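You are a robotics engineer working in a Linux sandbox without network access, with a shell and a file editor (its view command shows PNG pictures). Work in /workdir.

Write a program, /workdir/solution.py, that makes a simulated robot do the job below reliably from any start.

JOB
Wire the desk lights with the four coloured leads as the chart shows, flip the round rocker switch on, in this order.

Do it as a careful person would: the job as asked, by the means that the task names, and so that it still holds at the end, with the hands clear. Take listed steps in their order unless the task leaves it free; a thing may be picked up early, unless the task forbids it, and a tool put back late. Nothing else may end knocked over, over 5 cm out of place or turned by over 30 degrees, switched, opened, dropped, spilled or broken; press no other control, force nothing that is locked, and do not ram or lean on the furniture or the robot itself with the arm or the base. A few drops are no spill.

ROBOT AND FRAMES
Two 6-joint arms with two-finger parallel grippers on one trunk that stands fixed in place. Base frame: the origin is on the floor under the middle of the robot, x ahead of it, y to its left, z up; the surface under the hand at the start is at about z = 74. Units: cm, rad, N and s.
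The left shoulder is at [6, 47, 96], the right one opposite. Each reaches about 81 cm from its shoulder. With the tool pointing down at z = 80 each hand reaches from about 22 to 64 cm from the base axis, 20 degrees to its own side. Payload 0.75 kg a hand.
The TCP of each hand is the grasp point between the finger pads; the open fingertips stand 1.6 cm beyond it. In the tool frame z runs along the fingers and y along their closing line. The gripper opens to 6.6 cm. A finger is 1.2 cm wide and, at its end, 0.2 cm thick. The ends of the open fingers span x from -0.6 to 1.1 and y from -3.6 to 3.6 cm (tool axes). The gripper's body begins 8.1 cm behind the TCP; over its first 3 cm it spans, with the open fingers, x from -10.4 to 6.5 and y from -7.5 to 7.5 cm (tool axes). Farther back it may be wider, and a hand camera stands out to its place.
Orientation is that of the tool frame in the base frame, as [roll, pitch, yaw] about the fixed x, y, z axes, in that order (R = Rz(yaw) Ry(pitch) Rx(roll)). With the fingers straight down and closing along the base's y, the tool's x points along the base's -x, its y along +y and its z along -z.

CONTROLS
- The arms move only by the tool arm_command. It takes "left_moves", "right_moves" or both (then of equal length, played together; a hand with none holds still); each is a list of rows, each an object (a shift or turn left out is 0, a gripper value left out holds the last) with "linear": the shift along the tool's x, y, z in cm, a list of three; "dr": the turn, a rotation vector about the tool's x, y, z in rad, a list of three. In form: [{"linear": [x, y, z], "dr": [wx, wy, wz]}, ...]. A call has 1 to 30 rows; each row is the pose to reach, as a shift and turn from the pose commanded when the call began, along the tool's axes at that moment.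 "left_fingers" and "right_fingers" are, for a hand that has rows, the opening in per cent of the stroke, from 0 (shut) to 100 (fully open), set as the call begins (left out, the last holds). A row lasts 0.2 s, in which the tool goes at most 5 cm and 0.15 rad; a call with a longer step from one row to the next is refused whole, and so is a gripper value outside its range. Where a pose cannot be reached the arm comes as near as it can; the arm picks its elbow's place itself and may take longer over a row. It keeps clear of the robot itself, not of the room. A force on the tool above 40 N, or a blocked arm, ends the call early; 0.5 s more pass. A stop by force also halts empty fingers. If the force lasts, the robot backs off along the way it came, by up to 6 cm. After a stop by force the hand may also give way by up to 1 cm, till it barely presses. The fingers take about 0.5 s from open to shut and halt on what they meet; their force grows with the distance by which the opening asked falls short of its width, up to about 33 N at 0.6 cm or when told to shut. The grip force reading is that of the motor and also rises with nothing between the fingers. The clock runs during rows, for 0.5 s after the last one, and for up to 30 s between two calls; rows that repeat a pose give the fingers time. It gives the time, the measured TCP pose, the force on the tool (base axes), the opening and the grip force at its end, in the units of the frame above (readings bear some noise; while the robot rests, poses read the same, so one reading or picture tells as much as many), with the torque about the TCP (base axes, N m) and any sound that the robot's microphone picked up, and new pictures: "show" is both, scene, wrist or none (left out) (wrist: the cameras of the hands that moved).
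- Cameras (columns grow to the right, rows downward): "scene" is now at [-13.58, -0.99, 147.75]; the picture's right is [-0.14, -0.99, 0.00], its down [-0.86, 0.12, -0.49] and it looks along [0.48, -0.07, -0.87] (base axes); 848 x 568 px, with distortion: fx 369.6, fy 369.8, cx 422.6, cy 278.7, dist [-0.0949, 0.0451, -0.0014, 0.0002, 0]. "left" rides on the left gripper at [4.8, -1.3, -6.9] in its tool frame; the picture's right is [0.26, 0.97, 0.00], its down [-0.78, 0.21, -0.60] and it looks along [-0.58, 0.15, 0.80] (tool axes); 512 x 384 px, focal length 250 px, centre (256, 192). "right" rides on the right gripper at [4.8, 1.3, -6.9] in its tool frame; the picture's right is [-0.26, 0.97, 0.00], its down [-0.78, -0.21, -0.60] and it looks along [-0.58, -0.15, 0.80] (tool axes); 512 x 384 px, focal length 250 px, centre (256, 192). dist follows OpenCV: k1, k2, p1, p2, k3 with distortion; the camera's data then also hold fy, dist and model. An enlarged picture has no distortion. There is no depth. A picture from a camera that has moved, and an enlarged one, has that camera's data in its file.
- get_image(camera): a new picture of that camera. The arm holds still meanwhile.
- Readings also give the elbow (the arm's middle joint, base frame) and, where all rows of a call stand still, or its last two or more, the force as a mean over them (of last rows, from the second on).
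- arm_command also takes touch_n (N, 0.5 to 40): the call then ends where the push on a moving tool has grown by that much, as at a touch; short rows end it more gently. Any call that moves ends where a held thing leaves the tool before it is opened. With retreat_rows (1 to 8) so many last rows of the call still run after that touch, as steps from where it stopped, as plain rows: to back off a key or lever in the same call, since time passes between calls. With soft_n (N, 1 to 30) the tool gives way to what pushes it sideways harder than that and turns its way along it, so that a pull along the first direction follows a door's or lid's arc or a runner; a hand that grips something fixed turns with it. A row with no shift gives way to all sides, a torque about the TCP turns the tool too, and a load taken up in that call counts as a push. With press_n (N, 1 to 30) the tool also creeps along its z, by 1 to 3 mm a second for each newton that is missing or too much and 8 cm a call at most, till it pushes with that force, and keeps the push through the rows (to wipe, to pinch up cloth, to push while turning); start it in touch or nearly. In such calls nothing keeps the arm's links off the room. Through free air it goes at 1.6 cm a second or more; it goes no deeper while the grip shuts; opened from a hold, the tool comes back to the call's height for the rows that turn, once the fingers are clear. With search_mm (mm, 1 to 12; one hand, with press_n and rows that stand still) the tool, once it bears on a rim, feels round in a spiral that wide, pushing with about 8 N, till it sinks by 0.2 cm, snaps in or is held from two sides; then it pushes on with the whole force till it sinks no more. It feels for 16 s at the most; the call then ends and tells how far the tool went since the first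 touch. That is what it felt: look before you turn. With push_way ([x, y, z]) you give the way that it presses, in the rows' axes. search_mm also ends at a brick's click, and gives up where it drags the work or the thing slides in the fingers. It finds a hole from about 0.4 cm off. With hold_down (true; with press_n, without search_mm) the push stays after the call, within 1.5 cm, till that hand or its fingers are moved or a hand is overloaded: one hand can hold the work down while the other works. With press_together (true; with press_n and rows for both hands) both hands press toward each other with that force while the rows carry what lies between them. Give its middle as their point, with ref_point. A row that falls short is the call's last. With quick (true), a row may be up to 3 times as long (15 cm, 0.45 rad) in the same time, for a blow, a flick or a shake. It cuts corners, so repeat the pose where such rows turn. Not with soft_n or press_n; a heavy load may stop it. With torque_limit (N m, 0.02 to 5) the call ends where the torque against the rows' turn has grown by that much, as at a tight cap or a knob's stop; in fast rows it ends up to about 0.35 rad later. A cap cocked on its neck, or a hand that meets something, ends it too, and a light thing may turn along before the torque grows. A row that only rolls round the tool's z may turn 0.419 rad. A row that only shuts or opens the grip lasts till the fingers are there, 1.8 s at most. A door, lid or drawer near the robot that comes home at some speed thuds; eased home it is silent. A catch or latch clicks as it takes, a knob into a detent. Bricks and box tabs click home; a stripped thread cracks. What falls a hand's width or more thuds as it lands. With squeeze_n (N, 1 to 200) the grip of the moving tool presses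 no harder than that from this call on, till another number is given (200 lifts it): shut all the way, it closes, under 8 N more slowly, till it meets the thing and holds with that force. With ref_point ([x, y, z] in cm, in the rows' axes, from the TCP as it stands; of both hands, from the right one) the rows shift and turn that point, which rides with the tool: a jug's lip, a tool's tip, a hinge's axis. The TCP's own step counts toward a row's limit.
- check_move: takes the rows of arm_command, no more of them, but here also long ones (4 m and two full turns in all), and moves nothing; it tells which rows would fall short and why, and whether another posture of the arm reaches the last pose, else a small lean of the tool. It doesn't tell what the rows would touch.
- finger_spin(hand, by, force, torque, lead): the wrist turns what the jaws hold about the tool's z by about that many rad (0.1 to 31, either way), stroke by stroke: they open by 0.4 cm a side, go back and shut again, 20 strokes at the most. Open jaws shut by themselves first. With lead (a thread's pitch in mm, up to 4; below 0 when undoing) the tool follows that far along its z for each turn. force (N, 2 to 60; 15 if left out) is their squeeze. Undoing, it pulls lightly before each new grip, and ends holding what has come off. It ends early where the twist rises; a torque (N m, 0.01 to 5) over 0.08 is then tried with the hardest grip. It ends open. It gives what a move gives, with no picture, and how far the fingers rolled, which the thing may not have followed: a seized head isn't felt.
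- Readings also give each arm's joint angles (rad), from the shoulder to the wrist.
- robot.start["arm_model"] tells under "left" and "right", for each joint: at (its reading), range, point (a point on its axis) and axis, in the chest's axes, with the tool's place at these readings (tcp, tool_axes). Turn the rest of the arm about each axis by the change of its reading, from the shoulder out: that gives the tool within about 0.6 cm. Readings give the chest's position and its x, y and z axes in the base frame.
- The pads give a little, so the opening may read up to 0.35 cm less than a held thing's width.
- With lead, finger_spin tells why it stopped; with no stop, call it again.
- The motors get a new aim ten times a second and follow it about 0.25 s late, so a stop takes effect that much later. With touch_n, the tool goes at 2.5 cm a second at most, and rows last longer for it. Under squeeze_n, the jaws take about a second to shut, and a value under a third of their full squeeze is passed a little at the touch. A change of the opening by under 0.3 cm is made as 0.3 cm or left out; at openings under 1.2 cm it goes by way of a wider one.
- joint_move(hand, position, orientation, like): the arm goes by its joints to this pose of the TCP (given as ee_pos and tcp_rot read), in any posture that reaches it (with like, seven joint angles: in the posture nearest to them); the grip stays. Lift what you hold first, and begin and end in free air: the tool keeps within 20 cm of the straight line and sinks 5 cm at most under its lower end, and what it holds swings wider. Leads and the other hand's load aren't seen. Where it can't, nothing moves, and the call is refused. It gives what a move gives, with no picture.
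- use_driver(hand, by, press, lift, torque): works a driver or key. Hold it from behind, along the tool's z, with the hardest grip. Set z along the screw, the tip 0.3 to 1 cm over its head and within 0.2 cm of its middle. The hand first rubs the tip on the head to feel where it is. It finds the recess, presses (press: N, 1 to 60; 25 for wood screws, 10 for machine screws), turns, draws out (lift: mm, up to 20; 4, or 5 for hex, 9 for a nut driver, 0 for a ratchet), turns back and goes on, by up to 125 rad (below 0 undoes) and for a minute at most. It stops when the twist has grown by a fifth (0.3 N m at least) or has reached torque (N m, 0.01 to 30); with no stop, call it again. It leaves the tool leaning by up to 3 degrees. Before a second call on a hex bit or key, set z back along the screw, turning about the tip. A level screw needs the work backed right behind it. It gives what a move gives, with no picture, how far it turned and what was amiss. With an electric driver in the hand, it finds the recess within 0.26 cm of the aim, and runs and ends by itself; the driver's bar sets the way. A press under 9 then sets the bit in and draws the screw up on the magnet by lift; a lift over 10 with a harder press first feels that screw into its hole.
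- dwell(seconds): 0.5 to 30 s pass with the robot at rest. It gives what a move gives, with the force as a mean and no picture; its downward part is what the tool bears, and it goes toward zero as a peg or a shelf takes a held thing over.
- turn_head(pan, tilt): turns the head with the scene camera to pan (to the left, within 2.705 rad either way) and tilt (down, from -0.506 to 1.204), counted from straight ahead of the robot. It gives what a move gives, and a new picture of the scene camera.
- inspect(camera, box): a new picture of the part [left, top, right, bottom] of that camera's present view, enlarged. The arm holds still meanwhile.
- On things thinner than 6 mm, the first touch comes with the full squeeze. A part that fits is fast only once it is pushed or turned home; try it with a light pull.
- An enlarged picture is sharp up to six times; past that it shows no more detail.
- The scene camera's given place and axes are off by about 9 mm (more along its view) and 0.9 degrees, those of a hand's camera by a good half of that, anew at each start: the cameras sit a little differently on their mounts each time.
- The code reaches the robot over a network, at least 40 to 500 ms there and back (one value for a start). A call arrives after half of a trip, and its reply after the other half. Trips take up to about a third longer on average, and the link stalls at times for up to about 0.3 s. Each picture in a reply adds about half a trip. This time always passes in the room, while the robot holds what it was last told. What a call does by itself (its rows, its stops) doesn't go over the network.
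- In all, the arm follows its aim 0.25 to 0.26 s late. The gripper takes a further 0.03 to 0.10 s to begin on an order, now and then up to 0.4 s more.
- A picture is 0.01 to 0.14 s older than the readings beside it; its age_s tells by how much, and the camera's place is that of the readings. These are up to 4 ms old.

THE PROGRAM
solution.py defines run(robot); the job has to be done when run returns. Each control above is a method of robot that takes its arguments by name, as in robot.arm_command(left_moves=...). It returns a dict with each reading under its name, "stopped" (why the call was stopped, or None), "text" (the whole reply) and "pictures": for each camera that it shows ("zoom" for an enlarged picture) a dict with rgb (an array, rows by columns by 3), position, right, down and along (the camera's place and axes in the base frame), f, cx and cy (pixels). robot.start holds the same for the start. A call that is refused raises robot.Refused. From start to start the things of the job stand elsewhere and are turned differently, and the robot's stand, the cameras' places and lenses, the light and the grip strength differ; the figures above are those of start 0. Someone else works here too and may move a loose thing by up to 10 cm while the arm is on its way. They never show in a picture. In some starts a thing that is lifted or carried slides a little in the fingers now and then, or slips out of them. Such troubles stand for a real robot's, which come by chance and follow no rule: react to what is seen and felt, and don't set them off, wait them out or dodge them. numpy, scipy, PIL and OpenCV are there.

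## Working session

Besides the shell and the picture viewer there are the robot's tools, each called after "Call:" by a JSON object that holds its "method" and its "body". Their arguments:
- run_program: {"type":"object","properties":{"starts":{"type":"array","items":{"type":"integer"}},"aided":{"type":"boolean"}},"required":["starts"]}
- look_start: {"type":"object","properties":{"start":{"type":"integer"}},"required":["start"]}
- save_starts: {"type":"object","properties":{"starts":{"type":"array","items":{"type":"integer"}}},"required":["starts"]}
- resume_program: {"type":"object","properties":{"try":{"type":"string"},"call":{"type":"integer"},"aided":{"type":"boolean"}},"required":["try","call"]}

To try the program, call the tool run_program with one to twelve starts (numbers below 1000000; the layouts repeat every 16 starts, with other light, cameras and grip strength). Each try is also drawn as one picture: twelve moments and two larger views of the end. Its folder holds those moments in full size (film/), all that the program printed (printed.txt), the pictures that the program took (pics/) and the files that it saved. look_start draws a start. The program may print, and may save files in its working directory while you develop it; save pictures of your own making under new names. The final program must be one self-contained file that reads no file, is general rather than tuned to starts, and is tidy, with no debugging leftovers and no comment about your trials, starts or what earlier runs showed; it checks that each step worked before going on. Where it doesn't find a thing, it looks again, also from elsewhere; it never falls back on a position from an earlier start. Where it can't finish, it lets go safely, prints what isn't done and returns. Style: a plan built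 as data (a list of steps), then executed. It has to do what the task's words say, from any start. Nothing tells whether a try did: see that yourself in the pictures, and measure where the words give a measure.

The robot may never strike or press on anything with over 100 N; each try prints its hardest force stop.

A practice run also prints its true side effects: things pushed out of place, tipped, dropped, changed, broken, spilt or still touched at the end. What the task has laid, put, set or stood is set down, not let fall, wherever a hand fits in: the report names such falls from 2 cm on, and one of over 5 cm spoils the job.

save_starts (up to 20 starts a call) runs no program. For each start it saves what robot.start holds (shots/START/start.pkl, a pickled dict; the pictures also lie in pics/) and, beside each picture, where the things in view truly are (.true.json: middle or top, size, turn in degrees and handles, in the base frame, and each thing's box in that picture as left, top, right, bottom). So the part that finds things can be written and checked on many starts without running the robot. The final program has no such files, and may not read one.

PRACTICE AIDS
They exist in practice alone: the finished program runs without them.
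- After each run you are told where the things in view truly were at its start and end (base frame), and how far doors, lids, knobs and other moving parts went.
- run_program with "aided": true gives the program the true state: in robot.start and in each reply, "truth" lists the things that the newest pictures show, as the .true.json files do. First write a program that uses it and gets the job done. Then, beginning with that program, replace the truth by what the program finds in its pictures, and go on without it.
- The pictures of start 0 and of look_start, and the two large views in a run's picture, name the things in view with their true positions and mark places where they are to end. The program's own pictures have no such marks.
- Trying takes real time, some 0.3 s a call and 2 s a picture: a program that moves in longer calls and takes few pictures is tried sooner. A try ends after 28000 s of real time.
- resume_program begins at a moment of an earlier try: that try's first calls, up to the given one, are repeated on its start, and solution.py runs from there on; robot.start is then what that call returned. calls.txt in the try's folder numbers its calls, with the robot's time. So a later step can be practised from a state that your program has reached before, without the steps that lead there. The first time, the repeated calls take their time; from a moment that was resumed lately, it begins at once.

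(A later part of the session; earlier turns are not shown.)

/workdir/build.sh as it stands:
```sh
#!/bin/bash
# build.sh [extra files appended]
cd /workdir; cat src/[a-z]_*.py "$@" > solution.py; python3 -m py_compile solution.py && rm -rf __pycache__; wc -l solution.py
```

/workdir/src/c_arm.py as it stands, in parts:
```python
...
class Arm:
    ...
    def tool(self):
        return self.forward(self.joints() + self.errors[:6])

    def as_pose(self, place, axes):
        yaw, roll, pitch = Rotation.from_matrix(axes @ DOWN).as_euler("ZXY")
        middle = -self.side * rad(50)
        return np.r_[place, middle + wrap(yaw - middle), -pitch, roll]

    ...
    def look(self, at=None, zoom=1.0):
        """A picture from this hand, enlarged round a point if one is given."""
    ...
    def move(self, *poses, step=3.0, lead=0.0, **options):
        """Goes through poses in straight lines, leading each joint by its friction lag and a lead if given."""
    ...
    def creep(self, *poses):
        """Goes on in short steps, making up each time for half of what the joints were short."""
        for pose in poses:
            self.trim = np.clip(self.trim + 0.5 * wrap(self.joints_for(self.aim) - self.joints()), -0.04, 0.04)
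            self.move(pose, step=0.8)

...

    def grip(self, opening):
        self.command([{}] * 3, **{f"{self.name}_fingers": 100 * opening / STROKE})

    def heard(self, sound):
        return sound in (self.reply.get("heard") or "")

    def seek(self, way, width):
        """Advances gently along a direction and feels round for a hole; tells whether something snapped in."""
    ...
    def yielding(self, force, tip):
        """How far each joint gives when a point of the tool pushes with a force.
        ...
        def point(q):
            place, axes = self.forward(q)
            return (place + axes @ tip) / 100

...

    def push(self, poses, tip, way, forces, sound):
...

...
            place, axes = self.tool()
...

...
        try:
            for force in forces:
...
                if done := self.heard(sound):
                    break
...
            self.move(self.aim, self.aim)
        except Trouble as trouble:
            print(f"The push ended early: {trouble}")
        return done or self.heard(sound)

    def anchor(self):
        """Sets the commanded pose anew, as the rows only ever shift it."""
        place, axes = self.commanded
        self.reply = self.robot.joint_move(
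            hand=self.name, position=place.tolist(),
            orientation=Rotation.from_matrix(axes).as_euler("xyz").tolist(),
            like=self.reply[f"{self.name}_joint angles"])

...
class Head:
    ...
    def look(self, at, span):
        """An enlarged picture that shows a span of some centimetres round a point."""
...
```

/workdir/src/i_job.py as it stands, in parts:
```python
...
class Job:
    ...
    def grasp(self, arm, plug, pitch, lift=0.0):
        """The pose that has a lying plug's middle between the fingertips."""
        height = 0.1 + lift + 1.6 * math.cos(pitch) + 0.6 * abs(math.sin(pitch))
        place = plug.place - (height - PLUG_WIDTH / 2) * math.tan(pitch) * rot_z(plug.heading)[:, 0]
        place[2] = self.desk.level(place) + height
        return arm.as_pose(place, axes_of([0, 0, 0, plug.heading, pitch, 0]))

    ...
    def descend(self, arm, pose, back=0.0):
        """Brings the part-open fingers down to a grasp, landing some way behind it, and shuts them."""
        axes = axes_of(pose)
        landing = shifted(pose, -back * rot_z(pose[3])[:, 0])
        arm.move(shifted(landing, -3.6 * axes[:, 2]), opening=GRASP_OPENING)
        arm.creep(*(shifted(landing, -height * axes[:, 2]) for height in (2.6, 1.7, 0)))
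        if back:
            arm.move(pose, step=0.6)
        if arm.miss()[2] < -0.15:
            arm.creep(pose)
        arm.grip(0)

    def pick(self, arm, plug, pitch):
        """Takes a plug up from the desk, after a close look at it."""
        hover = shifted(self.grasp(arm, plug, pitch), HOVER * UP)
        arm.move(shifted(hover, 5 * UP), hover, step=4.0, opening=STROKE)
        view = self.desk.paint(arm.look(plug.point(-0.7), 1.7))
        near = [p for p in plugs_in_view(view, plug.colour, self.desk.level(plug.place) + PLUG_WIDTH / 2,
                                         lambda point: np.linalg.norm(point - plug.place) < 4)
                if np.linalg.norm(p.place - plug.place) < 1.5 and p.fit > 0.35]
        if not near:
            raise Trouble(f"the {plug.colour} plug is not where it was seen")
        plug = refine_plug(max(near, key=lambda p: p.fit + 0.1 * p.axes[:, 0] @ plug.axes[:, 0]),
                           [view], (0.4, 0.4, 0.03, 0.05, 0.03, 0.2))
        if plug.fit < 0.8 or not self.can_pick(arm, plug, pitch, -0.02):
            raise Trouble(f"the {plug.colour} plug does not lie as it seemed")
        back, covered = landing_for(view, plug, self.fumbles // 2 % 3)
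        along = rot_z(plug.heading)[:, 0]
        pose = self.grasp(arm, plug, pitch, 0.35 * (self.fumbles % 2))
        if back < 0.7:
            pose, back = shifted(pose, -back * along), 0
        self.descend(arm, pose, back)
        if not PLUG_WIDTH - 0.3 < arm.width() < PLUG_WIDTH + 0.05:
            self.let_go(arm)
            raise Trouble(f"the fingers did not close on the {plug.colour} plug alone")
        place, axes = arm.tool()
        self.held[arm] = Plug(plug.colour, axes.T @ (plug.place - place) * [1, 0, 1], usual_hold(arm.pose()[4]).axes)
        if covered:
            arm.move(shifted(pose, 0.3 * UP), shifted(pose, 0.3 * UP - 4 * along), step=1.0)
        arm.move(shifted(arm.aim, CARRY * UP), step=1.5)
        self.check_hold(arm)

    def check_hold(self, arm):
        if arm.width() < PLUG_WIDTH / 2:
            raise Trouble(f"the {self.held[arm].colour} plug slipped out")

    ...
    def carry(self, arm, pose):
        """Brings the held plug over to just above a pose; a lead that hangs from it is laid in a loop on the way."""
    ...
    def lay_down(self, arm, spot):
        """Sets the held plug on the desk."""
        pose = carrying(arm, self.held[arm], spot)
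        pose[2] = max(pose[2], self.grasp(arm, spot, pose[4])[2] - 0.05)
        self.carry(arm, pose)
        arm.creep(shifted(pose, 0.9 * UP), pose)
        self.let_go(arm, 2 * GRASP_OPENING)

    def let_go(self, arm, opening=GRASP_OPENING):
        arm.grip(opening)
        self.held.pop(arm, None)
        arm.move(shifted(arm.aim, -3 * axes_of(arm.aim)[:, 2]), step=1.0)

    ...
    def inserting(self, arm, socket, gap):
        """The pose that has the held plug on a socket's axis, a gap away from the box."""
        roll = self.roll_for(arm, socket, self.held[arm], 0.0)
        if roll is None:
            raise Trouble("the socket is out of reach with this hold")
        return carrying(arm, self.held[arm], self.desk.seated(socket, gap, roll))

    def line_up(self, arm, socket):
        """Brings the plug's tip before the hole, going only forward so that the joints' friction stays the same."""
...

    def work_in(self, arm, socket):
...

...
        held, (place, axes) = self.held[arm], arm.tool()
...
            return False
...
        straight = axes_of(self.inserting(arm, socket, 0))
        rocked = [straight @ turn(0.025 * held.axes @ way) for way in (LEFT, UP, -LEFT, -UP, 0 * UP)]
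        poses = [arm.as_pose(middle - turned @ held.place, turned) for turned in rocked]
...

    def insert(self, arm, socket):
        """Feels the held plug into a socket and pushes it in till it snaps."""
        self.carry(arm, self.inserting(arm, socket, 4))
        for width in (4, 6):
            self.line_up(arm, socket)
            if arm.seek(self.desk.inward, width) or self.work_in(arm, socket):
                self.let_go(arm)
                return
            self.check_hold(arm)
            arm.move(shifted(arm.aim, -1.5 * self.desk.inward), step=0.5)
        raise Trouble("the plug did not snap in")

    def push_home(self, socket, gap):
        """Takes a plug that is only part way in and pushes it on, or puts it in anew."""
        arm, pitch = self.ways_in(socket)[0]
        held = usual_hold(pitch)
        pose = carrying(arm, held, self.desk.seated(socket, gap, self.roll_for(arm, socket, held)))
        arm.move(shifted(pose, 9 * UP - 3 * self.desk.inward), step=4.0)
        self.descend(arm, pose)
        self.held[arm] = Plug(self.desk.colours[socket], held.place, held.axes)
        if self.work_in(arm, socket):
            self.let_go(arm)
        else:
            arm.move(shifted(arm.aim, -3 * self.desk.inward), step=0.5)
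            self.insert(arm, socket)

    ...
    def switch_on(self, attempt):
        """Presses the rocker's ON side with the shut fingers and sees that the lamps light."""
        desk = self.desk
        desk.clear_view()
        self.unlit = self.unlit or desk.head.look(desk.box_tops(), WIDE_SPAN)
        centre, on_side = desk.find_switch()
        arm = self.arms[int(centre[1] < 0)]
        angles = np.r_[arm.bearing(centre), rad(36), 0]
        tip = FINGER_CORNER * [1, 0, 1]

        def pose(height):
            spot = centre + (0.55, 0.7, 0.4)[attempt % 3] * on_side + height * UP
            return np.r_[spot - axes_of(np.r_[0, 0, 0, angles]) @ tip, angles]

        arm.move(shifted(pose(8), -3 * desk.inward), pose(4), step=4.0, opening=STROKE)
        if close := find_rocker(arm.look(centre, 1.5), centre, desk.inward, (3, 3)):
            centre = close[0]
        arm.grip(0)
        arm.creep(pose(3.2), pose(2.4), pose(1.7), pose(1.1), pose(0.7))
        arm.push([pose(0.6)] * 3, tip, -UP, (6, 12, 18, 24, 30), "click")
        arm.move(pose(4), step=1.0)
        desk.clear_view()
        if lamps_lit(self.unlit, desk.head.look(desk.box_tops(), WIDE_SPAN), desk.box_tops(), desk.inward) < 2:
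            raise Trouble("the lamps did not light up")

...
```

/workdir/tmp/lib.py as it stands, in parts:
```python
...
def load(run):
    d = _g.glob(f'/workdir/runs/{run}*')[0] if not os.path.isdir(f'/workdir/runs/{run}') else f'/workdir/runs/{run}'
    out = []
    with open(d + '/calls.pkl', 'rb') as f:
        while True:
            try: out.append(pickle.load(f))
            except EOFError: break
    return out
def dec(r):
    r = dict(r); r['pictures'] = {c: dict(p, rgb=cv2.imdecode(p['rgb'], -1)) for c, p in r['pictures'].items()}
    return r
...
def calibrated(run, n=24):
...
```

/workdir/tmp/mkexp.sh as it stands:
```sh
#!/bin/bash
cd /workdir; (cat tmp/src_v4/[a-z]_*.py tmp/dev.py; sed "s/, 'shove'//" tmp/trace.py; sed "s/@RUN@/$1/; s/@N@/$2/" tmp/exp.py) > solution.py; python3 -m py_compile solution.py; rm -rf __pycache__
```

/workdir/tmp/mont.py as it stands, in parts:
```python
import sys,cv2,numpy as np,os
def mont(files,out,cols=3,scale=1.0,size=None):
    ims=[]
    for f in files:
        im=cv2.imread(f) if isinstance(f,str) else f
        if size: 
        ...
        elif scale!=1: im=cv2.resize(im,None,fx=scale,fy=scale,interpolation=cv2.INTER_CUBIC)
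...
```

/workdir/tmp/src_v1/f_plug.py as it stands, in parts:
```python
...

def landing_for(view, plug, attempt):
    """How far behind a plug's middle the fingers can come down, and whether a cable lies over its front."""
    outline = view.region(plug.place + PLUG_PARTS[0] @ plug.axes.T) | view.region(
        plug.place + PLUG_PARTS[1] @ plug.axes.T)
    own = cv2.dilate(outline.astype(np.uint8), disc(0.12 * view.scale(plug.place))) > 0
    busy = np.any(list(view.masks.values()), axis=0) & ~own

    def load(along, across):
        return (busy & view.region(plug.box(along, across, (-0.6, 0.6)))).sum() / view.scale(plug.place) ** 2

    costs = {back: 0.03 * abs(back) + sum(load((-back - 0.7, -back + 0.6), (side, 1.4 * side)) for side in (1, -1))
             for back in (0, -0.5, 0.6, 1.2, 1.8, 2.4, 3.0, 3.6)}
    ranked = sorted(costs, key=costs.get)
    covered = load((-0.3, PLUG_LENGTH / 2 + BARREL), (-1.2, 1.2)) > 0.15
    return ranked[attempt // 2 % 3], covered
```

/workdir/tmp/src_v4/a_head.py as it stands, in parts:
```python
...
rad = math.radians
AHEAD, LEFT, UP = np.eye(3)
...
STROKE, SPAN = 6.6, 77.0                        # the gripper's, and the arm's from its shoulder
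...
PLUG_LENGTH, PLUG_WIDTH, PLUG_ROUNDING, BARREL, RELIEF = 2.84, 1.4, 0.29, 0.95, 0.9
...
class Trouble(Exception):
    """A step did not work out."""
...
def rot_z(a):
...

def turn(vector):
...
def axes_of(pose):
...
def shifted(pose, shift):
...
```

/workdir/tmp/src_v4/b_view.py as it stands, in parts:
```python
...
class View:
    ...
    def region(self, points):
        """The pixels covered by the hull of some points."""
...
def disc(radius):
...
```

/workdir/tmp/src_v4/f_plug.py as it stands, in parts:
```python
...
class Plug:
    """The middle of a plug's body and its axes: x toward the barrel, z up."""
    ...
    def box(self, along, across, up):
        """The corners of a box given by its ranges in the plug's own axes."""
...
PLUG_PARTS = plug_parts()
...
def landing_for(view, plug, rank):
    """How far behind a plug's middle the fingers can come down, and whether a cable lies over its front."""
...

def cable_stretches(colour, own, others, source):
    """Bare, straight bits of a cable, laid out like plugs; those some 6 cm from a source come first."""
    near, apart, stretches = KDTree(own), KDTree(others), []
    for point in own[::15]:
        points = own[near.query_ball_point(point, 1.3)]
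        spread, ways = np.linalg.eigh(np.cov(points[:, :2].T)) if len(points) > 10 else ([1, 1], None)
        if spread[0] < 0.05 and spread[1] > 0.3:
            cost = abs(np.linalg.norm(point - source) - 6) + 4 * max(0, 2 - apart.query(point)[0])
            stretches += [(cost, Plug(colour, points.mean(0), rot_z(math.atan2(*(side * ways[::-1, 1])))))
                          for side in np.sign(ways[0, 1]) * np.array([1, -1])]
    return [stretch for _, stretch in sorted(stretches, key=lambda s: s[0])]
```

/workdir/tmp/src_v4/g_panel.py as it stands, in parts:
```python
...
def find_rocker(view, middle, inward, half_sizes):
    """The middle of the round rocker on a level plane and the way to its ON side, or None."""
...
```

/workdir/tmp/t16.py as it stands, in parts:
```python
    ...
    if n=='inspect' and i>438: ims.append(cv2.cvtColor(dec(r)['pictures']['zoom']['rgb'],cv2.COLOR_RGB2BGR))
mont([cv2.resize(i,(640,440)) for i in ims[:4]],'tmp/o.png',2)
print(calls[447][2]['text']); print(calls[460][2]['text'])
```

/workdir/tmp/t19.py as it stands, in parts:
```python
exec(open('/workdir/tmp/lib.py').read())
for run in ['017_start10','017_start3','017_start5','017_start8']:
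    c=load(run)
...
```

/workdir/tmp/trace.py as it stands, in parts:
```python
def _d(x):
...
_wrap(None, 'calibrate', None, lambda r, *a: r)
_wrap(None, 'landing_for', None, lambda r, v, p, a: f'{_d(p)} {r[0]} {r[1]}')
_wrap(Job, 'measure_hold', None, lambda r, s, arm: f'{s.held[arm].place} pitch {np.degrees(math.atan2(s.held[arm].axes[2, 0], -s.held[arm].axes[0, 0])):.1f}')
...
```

```bash
cd /workdir && ls runs | tail -4 && python3 - <<'E'
p='src/i_job.py'; s=open(p).read()
a=s.index('    def entered(self, arm, socket):'); b=s.index('    def push_home(self')
s=s[:a]+'''    def work_in(self, arm, socket):
        """Pushes on a plug that has entered its socket, rocking it; tells if it snaps.

        The plug pivots between the fingers and would jam, so they are kept level with the socket."""
        held, (place, axes) = self.held[arm], arm.tool()
        hole, inward = self.desk.sockets[socket], self.desk.inward
        front = place + axes @ held.point(PLUG_LENGTH / 2)
        if np.linalg.norm(np.cross(front - hole, inward)) > 0.8:
            return False
        middle = np.r_[front[:2], hole[2]] - PLUG_LENGTH / 2 * inward
        straight = axes_of(self.inserting(arm, socket, 0))
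        rocked = [straight @ turn(0.025 * held.axes @ way) for way in (LEFT, UP, -LEFT, -UP, 0 * UP)]
        poses = [arm.as_pose(middle - turned @ held.place, turned) for turned in rocked]
        return arm.push(poses, held.place, inward, range(10, 29, 2), "snap")

    def insert(self, arm, socket):
        """Feels the held plug into a socket and pushes it in till it snaps."""
        self.carry(arm, self.inserting(arm, socket, 4))
        for width in (4, 6):
            self.line_up(arm, socket)
            if arm.seek(self.desk.inward, width) or self.work_in(arm, socket):
                self.let_go(arm)
                return
            self.check_hold(arm)
            arm.move(shifted(arm.aim, -1.5 * self.desk.inward), step=0.5)
        raise Trouble("the plug did not snap in")

'''+s[b:]
open(p,'w').write(s)

p='src/c_arm.py'; s=open(p).read()
a=s.index('    def push(self, poses'); b=s.index('    def anchor(self)')
s=s[:a]+'''    def push(self, poses, tip, way, forces, sound):
        """Pushes along a way with one force after another, till a sound is heard; tells if it was.

        Between the forces it steers a point of the tool back onto its line."""
        def off_line():
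            place, axes = self.tool()
            return poses[-1][:3] + axes_of(poses[-1]) @ tip - place - axes @ tip

        done, steer = False, np.zeros(3)
        try:
            for force in forces:
                self.move(*(shifted(pose, steer) for pose in poses), lead=self.yielding(force * way, tip))
                if done := self.heard(sound):
                    break
                steer = np.clip(steer + 1.5 * np.cross(way, np.cross(off_line(), way)), -1.6, 1.6)
            self.aim = shifted(poses[-1], -off_line())
            self.move(self.aim, self.aim)
        except Trouble as trouble:
            print(f"The push ended early: {trouble}")
        return done or self.heard(sound)

'''+s[b:]
open(p,'w').write(s)
E
sed -i "s/, 'shove'//" tmp/trace.py; grep -n "def landing_for" -A18 src/f_plug.py | head -5; for r in 017_start1 017_start10 016_start0 016_start7 016_start12 016_start14; do echo == $r; tmp/sl.sh $r 130 | grep -A4 'landing_for.*\(True\|[1-9]\.[0-9] False\)' | grep -v '^--\|hoist\|insert' | head -20; done
```

```text
018_start8
019_start8
020_start8
021_start5
151:def landing_for(view, plug, rank):
152-    """How far behind a plug's middle the fingers can come down, and whether a cable lies over its front."""
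153-    outline = view.region(plug.place + PLUG_PARTS[0] @ plug.axes.T) | view.region(
154-        plug.place + PLUG_PARTS[1] @ plug.axes.T)
155-    own = cv2.dilate(outline.astype(np.uint8), disc(0.12 * view.scale(plug.place))) > 0
== 017_start1
[122] landing_for -> <blue [40.15 15.35] -23 fit 0.97> 3.0 True
 [call 127] STOP  40 N 
Trying to wire the blue lead:  40 N 
[133] survey -> <blue [40.2 15.03] -30 fit 0.75> gaps {0: -0.09}
[133] pick left <blue [40.2 15.03] -30 fit 0.75> 0.35
[135] landing_for -> <blue [40.29 15.05] -22 fit 0.97> 2.4 True
[141] grip -> 0 width 1.32 miss [-0.08 0.06 -0. ]
[146] measure_hold -> [-0.15 0. 1.54] pitch 21.3
[150] seek 4 miss [ 0.06 -0.05 0.04] pose [-0. 21. 0.]
[192] landing_for -> <red [ 37.26 -41.55] -71 fit 0.99> 3.0 True
[199] grip -> 0 width 1.3 miss [-0.31 -0.13 -0.41]
[204] measure_hold -> [ 0.11 -0. 1.3 ] pitch 13.3
[208] seek 4 miss [-0.03 0.03 0.04] pose [-0. 13. 0.]
[343] landing_for -> <green [34.69 5.12] 83 fit 0.94> 3.6 True
[349] grip -> 0 width 1.3 miss [ 0.06 -0.1 -0.02]
[354] measure_hold -> [0. 0. 1.18] pitch 20.4
[358] seek 4 miss [ 0.06 0.08 -0.02] pose [-0. 20. 0.]
== 017_start10
[117] landing_for -> <blue [32.75 8.23] 92 fit 0.99> 3.0 False
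[123] grip -> 0 width 1.29 miss [-0.02 0.06 0. ]
Trying to wire the blue lead: the blue plug sits askew in the fingers
[174] landing_for -> <blue [29.17 7.26] -33 fit 0.94> 2.4 True
[180] grip -> 0 width 1.44 miss [ 0.38 0.11 -0.03]
Trying to wire the blue lead: the blue plug sits askew in the fingers
[185] lay_down left <blue [37.98 23.44] 0 fit 0.00>
== 016_start0
== 016_start7
[101] landing_for -> <blue [34.37 22.79] -45 fit 0.97> 3.0 False
[107] grip -> 0 width 1.29 miss [ 0.19 -0.16 0.26]
[111] measure_hold -> [-0.52 0. 1.09] pitch 1.6
[115] seek 4 miss [ 0.17 0.01 -0.02] pose [-1. 2. 0.]
[166] landing_for -> <blue [44.23 17.56] -12 fit 0.98> 3.0 False
[172] grip -> 0 width 1.29 miss [0.02 0.15 0.06]
[176] measure_hold -> [-0.16 0. 0.9 ] pitch 5.2
[180] seek 4 miss [ 0.03 -0.09 0.05] pose [-1. 5. 0.]
== 016_start12
[183] landing_for -> <red [32.26 -7.46] 20 fit 0.97> 0.6 True
[188] grip -> 0 width 1.27 miss [ 0.02 -0.15 -0.06]
[193] measure_hold -> [-0.56 -0. 1.35] pitch 12.0
[197] seek 4 miss [-0.07 0.05 -0. ] pose [ 0. 12. -0.]
[292] landing_for -> <green [40.48 -6.03] 53 fit 0.94> 3.0 True
[298] grip -> 0 width 1.3 miss [-0.12 0.04 0. ]
[307] measure_hold -> [-0.08 -0. 1.62] pitch 20.6
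== 016_start14
[323] landing_for -> <green [34.71 1.44] 67 fit 0.95> 0 True
[328] grip -> 0 width 1.29 miss [-0.14 0.09 0.03]
[333] measure_hold -> [-0.02 0. 1.48] pitch 15.9
[339] measure_hold -> [-0.02 0. 1.47] pitch 15.8
```

```bash
cd /workdir && cat tmp/lib.py | head -30; cat > tmp/t20.py <<'E'
exec(open('/workdir/tmp/lib.py').read())
ims=[]
for run,ns in [('017_start1',(122,135,192,343)),('017_start10',(117,174)),('016_start7',(101,166)),('016_start12',(183,292)),('016_start14',(323,)),('017_start8',(189,))]:
    c=load(run)
    for n in ns:
        im=dec(c[n][2])['pictures']['zoom']['rgb'][...,::-1].copy(); im=cv2.resize(im,(384,288),interpolation=cv2.INTER_AREA)
        cv2.putText(im,f'{run[4:]} {n}',(3,15),0,0.5,(255,255,255),2); ims.append(im)
mont(ims,'tmp/o.png',4)
E
python3 tmp/t20.py
```

```text
import glob as _g, pickle, sys, os, time
for _f in sorted(_g.glob('/workdir/src/[a-z]_*.py')): exec(compile(open(_f).read(), _f, 'exec'))
np.set_printoptions(precision=2, suppress=True, linewidth=200)
sys.path.insert(0, '/workdir/tmp')
from mont import mont
def load(run):
    d = _g.glob(f'/workdir/runs/{run}*')[0] if not os.path.isdir(f'/workdir/runs/{run}') else f'/workdir/runs/{run}'
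    out = []
    with open(d + '/calls.pkl', 'rb') as f:
        while True:
            try: out.append(pickle.load(f))
            except EOFError: break
    return out
def dec(r):
    r = dict(r); r['pictures'] = {c: dict(p, rgb=cv2.imdecode(p['rgb'], -1)) for c, p in r['pictures'].items()}
    return r
class Fake:
    def __init__(s, calls): s.start = dec(calls[0][2])
def views_of(calls):
    """arms, head, list of (index, view) for all pictures taken"""
    robot = Fake(calls); arms = [Arm(robot, 'left'), Arm(robot, 'right')]; head = Head(robot); out = []
    for i, (name, kw, r) in enumerate(calls):
        if name in ('arm_command', 'joint_move', 'dwell'):
            for a in arms:
                if f'{a.name}_ee_pos' in r and (name == 'dwell' or kw.get('hand') == a.name or f'{a.name}_moves' in kw): a.reply = r
        if name == 'turn_head': head.plain = dec(r)['pictures']['scene']
        if name in ('inspect', 'get_image'):
            cam = kw['camera']; p = dec(r)['pictures']['zoom' if name == 'inspect' else cam]
            v = View(p, cam, None if cam == 'scene' else arms[cam == 'right'].joints()); v.index = i; v.reply = r
            v.width = None if cam == 'scene' else arms[cam == 'right'].width()
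```

View /workdir/tmp/o.png

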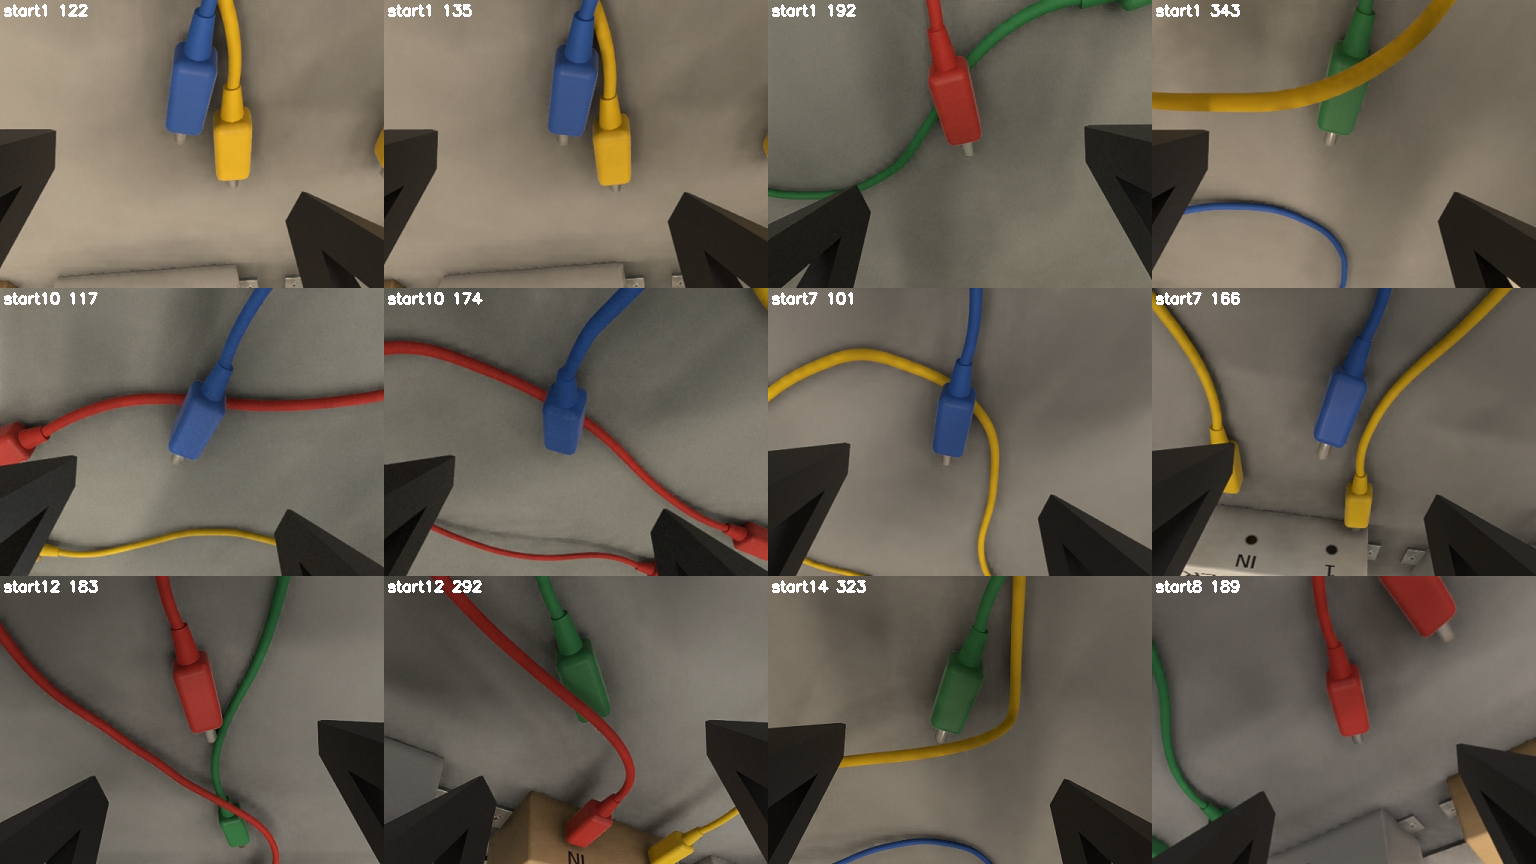

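```bash
cd /workdir && cat > tmp/t21.py <<'E'
exec(open('/workdir/tmp/lib.py').read())
import re
for run in ['017_start5','017_start10','017_start3','017_start1']:
    c=load(run); log=open(f'runs/{run}/log.txt').read()
    for m in re.finditer(r'\[(\d+)\]\s+grip -> (0|4.8) width ([\d.]+) miss (.*)',log):
        i=int(m[1]); h='left' if 'left_moves' in c[i][1] else 'right'
        print(run[4:],i,h[0],m[2],'Fz',[c[k][2][h+'_force'][2] for k in range(i-3,i+1) if h+'_force' in c[k][2]],'z',[c[k][2][h+'_ee_pos'][2] for k in range(i-1,i+1)],m[4], 'STOP' if c[i][2]['stopped'] else '')
c=load('017_start5'); print(c[302][2]['text'][:500])
E
python3 tmp/t21.py
```

```text
start5 76 l 0 Fz [2.5, 1.8, 3.9, 0.2] z [75.73, 75.72] [-0.18  0.17 -0.09] 
start5 104 r 0 Fz [1.6, 1.3, 5.0, 7.9] z [76.18, 76.16] [ 0.32 -0.09 -0.07] 
start5 133 r 0 Fz [1.7, 3.5, 6.7, 3.8] z [75.76, 75.78] [-0.25  0.09 -0.07] 
start5 142 r 4.8 Fz [1.7, 2.3, 5.0, 3.0] z [76.04, 76.05] [-0.03  0.01 -0.06] 
start5 156 l 0 Fz [2.0, 2.3, 1.4, 5.1] z [76.2, 76.16] [ 0.01  0.06 -0.03] 
start5 192 l 0 Fz [1.6, 1.8, 5.1, 4.7] z [75.81, 75.84] [-0.18 -0.1  -0.12] 
start5 219 r 0 Fz [0.9, 1.3, 5.2, 5.6] z [75.75, 75.77] [-0.13  0.24 -0.06] 
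start5 247 l 0 Fz [2.0, 1.8, 1.3, 7.5] z [76.07, 75.96] [ 0.14 -0.03  0.2 ] 
start5 279 l 0 Fz [0.9, 2.1, 1.8, 1.2] z [75.83, 75.86] [-0.2   0.15 -0.01] 
start5 288 l 4.8 Fz [1.5, 2.5, 1.6, 1.9] z [76.1, 76.1] [-0.17  0.17 -0.16] 
start5 302 r 0 Fz [3.2, 1.9, 12.3, 0.0] z [76.1, 76.09] [0. 0. 0.] STOP
start5 337 r 0 Fz [2.5, 1.7, 17.4, 19.1] z [75.95, 75.91] [ 0.34 -0.01 -0.16] Traceback (most recent call last):
  File "/workdir/tmp/t21.py", line 7, in <module>
    print(run[4:],i,h[0],m[2],'Fz',[c[k][2][h+'_force'][2] for k in range(i-3,i+1) if h+'_force' in c[k][2]],'z',[c[k][2][h+'_ee_pos'][2] for k in range(i-1,i+1)],m[4], 'STOP' if c[i][2]['stopped'] else '')
                                                                                                                  ~~~~~~~^^^^^^^^^^^^^
KeyError: 'right_ee_pos'
```

```bash
cd /workdir && cat > tmp/t21.py <<'E'
exec(open('/workdir/tmp/lib.py').read())
import re
for run in ['017_start10','017_start3','017_start1','017_start4','017_start8']:
    c=load(run); log=open(f'runs/{run}/log.txt').read(); o=[]
    for m in re.finditer(r'\[(\d+)\]\s+grip -> (0|4.8) width ([\d.]+) miss (.*)',log):
        i=int(m[1]); h='left' if 'left_moves' in c[i][1] else 'right'
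        o.append(f"{h[0]}{'' if m[2]=='0' else 'o'} "+'/'.join(f"{c[k][2][h+'_force'][2]:.0f}" for k in range(i-1,i+1) if h+'_force' in c[k][2])+('!' if c[i][2]['stopped'] else ''))
    print(run[4:],', '.join(o))
c=load('017_start5'); print([l for l in c[302][2]['text'].split('\n') if 'right' in l or 'stop' in l])
E
python3 tmp/t21.py
```

```text
start10 r 3/3, ro 1/0, r 4/2, ro 2/1, l -2/-0, lo 6/20, l 1/2, l 7/3, lo 7/0!, l 2/1, r 4/3, r 2/4, r 3/1, r 15/14, r 2/8, l 2/2, l 2/1, r 1/2, l 3/5, l 1
start3 l 3/2, l 2/2, l 4/7, r 0/3, l 2/1, l 2/2, r 1/1, l 1/8, l 0
start1 r 2/2, ro 2/-1, l 2/5, l 1/2, r 3/2, r -1/1, l 2/1, r 6/7, r 3/1, ro 13/0, r 3/2, l 0/1, r 2
start4 r 2/1, ro 3/1, l 2/6, l 2/2, l 1/2, lo 1/1, r 0/6, r 2/3, l 2/4, r 2/4, r 1/2, l 2/6, r 1
start8 l 3/2, l 2/3, l 4/2, lo 2/-0, r 1/4, r 2/7, l 2/2, l 2/2, r 2/2, l -2/0, l 2, l 0
['right_ee_pos: [30.33, -13.77, 76.09]', 'right_tcp_rot: [3.082, 0.395, 1.977]', 'right_force: [-0.8, -0.2, 0.0]', 'right_mean force: [-2.64, 1.08, 14.64]', 'right_torque: [0.12, 0.03, 0.01]', 'right_grip_width: 1.32', 'right_grip_force: 23.9', 'right_joint angles: [1.1, 0.675, 0.0, 1.681, -0.396, 1.035, 2.499]', 'right_elbow: [16.6, -26.12, 115.69]', "right joints allow a turn about the tool's z of: [0.524, -5.411]", 'stops so far: 1, the hardest at 40 N', 'stopped in row 1 (right hand): the force on the tool passed its limit at 40 N (the readings are from after the stop); the commanded pose is now the measured one']
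```

```bash
cd /workdir && grep -il 'slip\|left the tool\|leaves' runs/*/log.txt runs/*/printed.txt 2>/dev/null; grep -ih 'slip\|left the tool\|leaves' runs/*/log.txt | cut -c1-220 | sort | uniq -c | head; grep -c 'not where it was seen' runs/*/log.txt | grep -v ':0'; grep -c thud runs/*/log.txt | grep -v ':0'; ls runs/017_start5
```

```text
runs/011_start20/log.txt
runs/011_start23/log.txt
runs/011_start30/log.txt
runs/011_start23/printed.txt
      1    [call 1230] STOP stopped in row 4 (left hand): the held thing left the tool; the commanded pose is now the measured one
      1    [call 1256] STOP stopped in row 4 (right hand): the held thing left the tool; the commanded pose is now the measured one
      1    [call 162] STOP stopped in row 5 (right hand): the held thing left the tool; the commanded pose is now the measured one
      1    [call 765] STOP stopped in row 3 (right hand): the held thing left the tool; the commanded pose is now the measured one
      1    [call 849] STOP stopped in row 2 (right hand): the held thing left the tool; the commanded pose is now the measured one
      1    [call 879] STOP stopped in row 4 (right hand): the held thing left the tool; the commanded pose is now the measured one
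      1 Trying to have all the plugs right in: stopped in row 2 (right hand): the held thing left the tool; the commanded pose is now the measured one
      1 Trying to have all the plugs right in: the red plug slipped out
      1 Trying to plug the blue lead into socket 1 from the left: stopped in row 4 (right hand): the held thing left the tool; the commanded pose is now the measured one
      1 Trying to plug the red lead into socket 8 from the left: the red plug slipped out
runs/011_start24/log.txt:4
runs/011_start20/log.txt:1
runs/011_start28/log.txt:8
runs/016_start12/log.txt:1
runs/017_start5/log.txt:1
runs/021_start5/log.txt:1
calls.pkl
calls.txt
dbg
film
film.png
log.txt
pics
printed.txt
solution.py
```

```bash
cd /workdir && python3 - <<'E'
def sub(p,a,b):
    s=open(p).read(); assert s.count(a)==1,(p,a); open(p,'w').write(s.replace(a,b))
p='src/f_plug.py'; s=open(p).read()
a=s.index('def landing_for('); b=s.index('def cable_stretches(')
s=s[:a]+'''def landing_for(view, plug, attempt):
    """How far behind a plug's middle and how high the fingers come down, and whether a cable lies over it."""
    scale = view.scale(plug.place)
    body, relief = (view.region(plug.place + part @ plug.axes.T).astype(np.uint8) for part in PLUG_PARTS[:2])
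    busy = np.any(list(view.masks.values()), axis=0) & (cv2.dilate(body | relief, disc(0.12 * scale)) == 0)
    foreign = np.any([mask for name, mask in view.masks.items() if name != plug.colour], axis=0)
    covered = (foreign & (cv2.erode(body, disc(0.15 * scale)) > 0)).sum() > 0.1 * scale ** 2

    def load(back):
        return sum((busy & view.region(plug.box((-back - 0.7, -back + 0.6), (side, 1.4 * side), (-0.6, 0.6)))).sum()
                   for side in (1, -1)) / scale ** 2

    backs = (0, -0.3, 0.4) + ((1.2, 1.8, 2.4, 3.0, 3.6) if covered or attempt > 1 else ())
    back = sorted(backs, key=lambda b: 0.1 * abs(b) ** 0.5 + load(b))[attempt // 3]
    return back, 0.35 * ((load(back) > 0.1) != attempt % 2), covered


'''+s[b:]
open(p,'w').write(s)
p='src/i_job.py'
sub(p,'''        back, covered = landing_for(view, plug, self.fumbles // 2 % 3)
        along = rot_z(plug.heading)[:, 0]
        pose = self.grasp(arm, plug, pitch, 0.35 * (self.fumbles % 2))
''','''        back, lift, covered = landing_for(view, plug, self.fumbles)
        pose, along = self.grasp(arm, plug, pitch, lift), rot_z(plug.heading)[:, 0]
''')
sub(p,'''            arm.creep(pose)
        arm.grip(0)
''','''            arm.creep(pose)
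        arm.unload()
        arm.grip(0)
''')
sub(p,'''        arm.creep(shifted(pose, 0.9 * UP), pose)
''','''        arm.creep(shifted(pose, 0.9 * UP), pose)
        arm.unload()
''')
sub(p,'''        arm.move(shifted(pose(8), -3 * desk.inward), pose(4), step=4.0, opening=STROKE)
        if close := find_rocker(arm.look(centre, 1.5), centre, desk.inward, (3, 3)):
            centre = close[0]
        arm.grip(0)
''','''        arm.move(shifted(pose(8), -3 * desk.inward), pose(4), step=4.0, opening=0)
''')
sub(p,'(0.55, 0.7, 0.4)[attempt % 3]','(0.6, 0.75, 0.45)[attempt % 3]')
p='src/c_arm.py'
sub(p,'''    def grip(self, opening):''','''    def unload(self):
        """Rises a little if the fingers bear on the desk."""
        if self.reply[f"{self.name}_force"][2] > 7:
            self.move(shifted(self.aim, 0.15 * UP))

    def grip(self, opening):''')
sub('tmp/trace.py',"f'{_d(p)} {r[0]} {r[1]}'","f'{_d(p)} {r}'")
E
cat > tmp/t22.py <<'E'
exec(open('/workdir/tmp/lib.py').read())
E
sed -n 30,60p tmp/lib.py; cat tmp/t18.py | head -20
```

```text
            v.width = None if cam == 'scene' else arms[cam == 'right'].width()
            out.append(v)
    return arms, head, out
def recam(arms, head, views):
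    for v in views:
        v.place, v.axes = head.camera(v.told) if v.joints is None else arms[v.camera == 'right'].camera(v.joints)
def bgr(v): return cv2.cvtColor(v.rgb, cv2.COLOR_RGB2BGR)
def pt(p): return tuple(int(round(x)) for x in p)
def paint(views, hidden=None):
    for cam in set(v.camera for v in views):
        vs=[v for v in views if v.camera==cam]; cast=colour_cast(vs)
        for v in vs: v.masks=colour_masks(v,cast); v.hidden=np.zeros(v.grey.shape,bool)
def draw(im, v, p, col=(255,255,255), k=1):
    for h in plug_hulls(v,p.place,p.axes):
        cv2.polylines(im,[cv2.convexHull(np.round(((h+.5)*k-.5)*8).astype(np.int32))],True,col,1,cv2.LINE_AA,shift=3)
    return im
def calibrated(run, n=24):
    calls=load(run); arms, head, V = views_of(calls); fn=f'/workdir/tmp/cal_{run}.pkl'
    if os.path.exists(fn): e=pickle.load(open(fn,'rb')); arms[0].errors,arms[1].errors,head.errors=e
    else: calibrate(arms, head, V[:n]); pickle.dump((arms[0].errors,arms[1].errors,head.errors),open(fn,'wb'))
    recam(arms,head,V)
    for cam in ('scene','left','right'):
        cast=colour_cast([v for v in V[:n] if v.camera==cam])
        for v in V:
            if v.camera==cam: v.masks=colour_masks(v,cast); v.hidden=np.zeros(v.grey.shape,bool); v.cast=cast
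    return calls,arms,head,V
exec(open('/workdir/tmp/lib.py').read())
import re
for run in sys.argv[1:]:
    calls,arms,head,V=calibrated(run); log=open(f'runs/{run}/log.txt').read()
    row=find_socket_row([v for v in V[:3]]) if 0 else None
    d=Desk(arms,head)
    for v in V[:3]: v.place,v.axes=v.told
    row=find_socket_row(V[:3]); recam(arms,head,V); d.sockets,d.inward=place_socket_row(row,V[:24]); mid=d.sockets[4:6].mean(0)
    out=[]
    for m in re.finditer(r'\[(\d+)\] switch_on',log):
        i=int(m[1]); vs=[v for v in V if v.index>i][:3]; vs=[v for v in vs if v.camera!='scene' or v.scale(mid)>12]
        s=[v for v in vs if v.camera=='scene'][0]; h=[v for v in vs if v.camera!='scene'][0]
        c=find_rocker(s,d.box_tops(),d.inward,(16,4))[0]; c2=find_rocker(h,c,d.inward,(3,3))
        t=re.search(r'yielding 6 .*? tip \[(.*?)\]',log[m.start():])[1]
        out.append(f'scene {c-mid} {h.camera} {c2[0]-mid if c2 else None} tip {np.array(t.split(),float)-mid}')
    g=[r[f'{n}_grip_force'] for _,_,r in calls for n in('left','right') if 1.1<r.get(f'{n}_grip_width',0)<1.45]
    print(run,*out,'grip',np.percentile(g,[10,50,90]))
```

```bash
cd /workdir && cat > tmp/t22.py <<'E'
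exec(open('/workdir/tmp/lib.py').read())
import re
for run in ['017_start1','017_start10','016_start7','016_start12']:
    calls,arms,head,V=calibrated(run); log=open(f'runs/{run}/log.txt').read(); o=[]
    for m in re.finditer(r'\[(\d+)\]\s+landing_for -> <(\w+) \[(.*?)\] (-?\d+) fit',log):
        v=[v for v in V if v.index==int(m[1])][0]
        p=Plug(m[2],np.array(m[3].split(),float),rot_z(rad(float(m[4]))))
        r=landing_for(v,p,0)
        o.append(f'{m[1]}:'+('-' if r==(0,0,False) else f'{r[0]},{r[1]},{int(r[2])}'))
    print(run,*o)
E
python3 tmp/t22.py; ./build.sh tmp/dev.py tmp/trace.py
```

```text
017_start1 71:- 94:- 122:0,0.35,0 135:-0.3,0.35,0 164:- 192:0.4,0.35,0 224:- 252:- 282:- 315:- 343:3.6,0.0,1
017_start10 71:- 94:- 117:0,0.35,0 144:- 174:-0.3,0.35,0 198:- 226:- 301:- 328:- 361:- 388:- 417:-
016_start7 71:- 101:0,0.35,0 166:0,0.35,0 194:- 222:- 251:- 281:- 317:- 345:-
016_start12 71:- 94:- 126:- 155:- 183:0.4,0.0,0 213:- 243:- 272:- 292:3.0,0.0,1 324:-0.3,0.0,0 388:-
1660 solution.py
```

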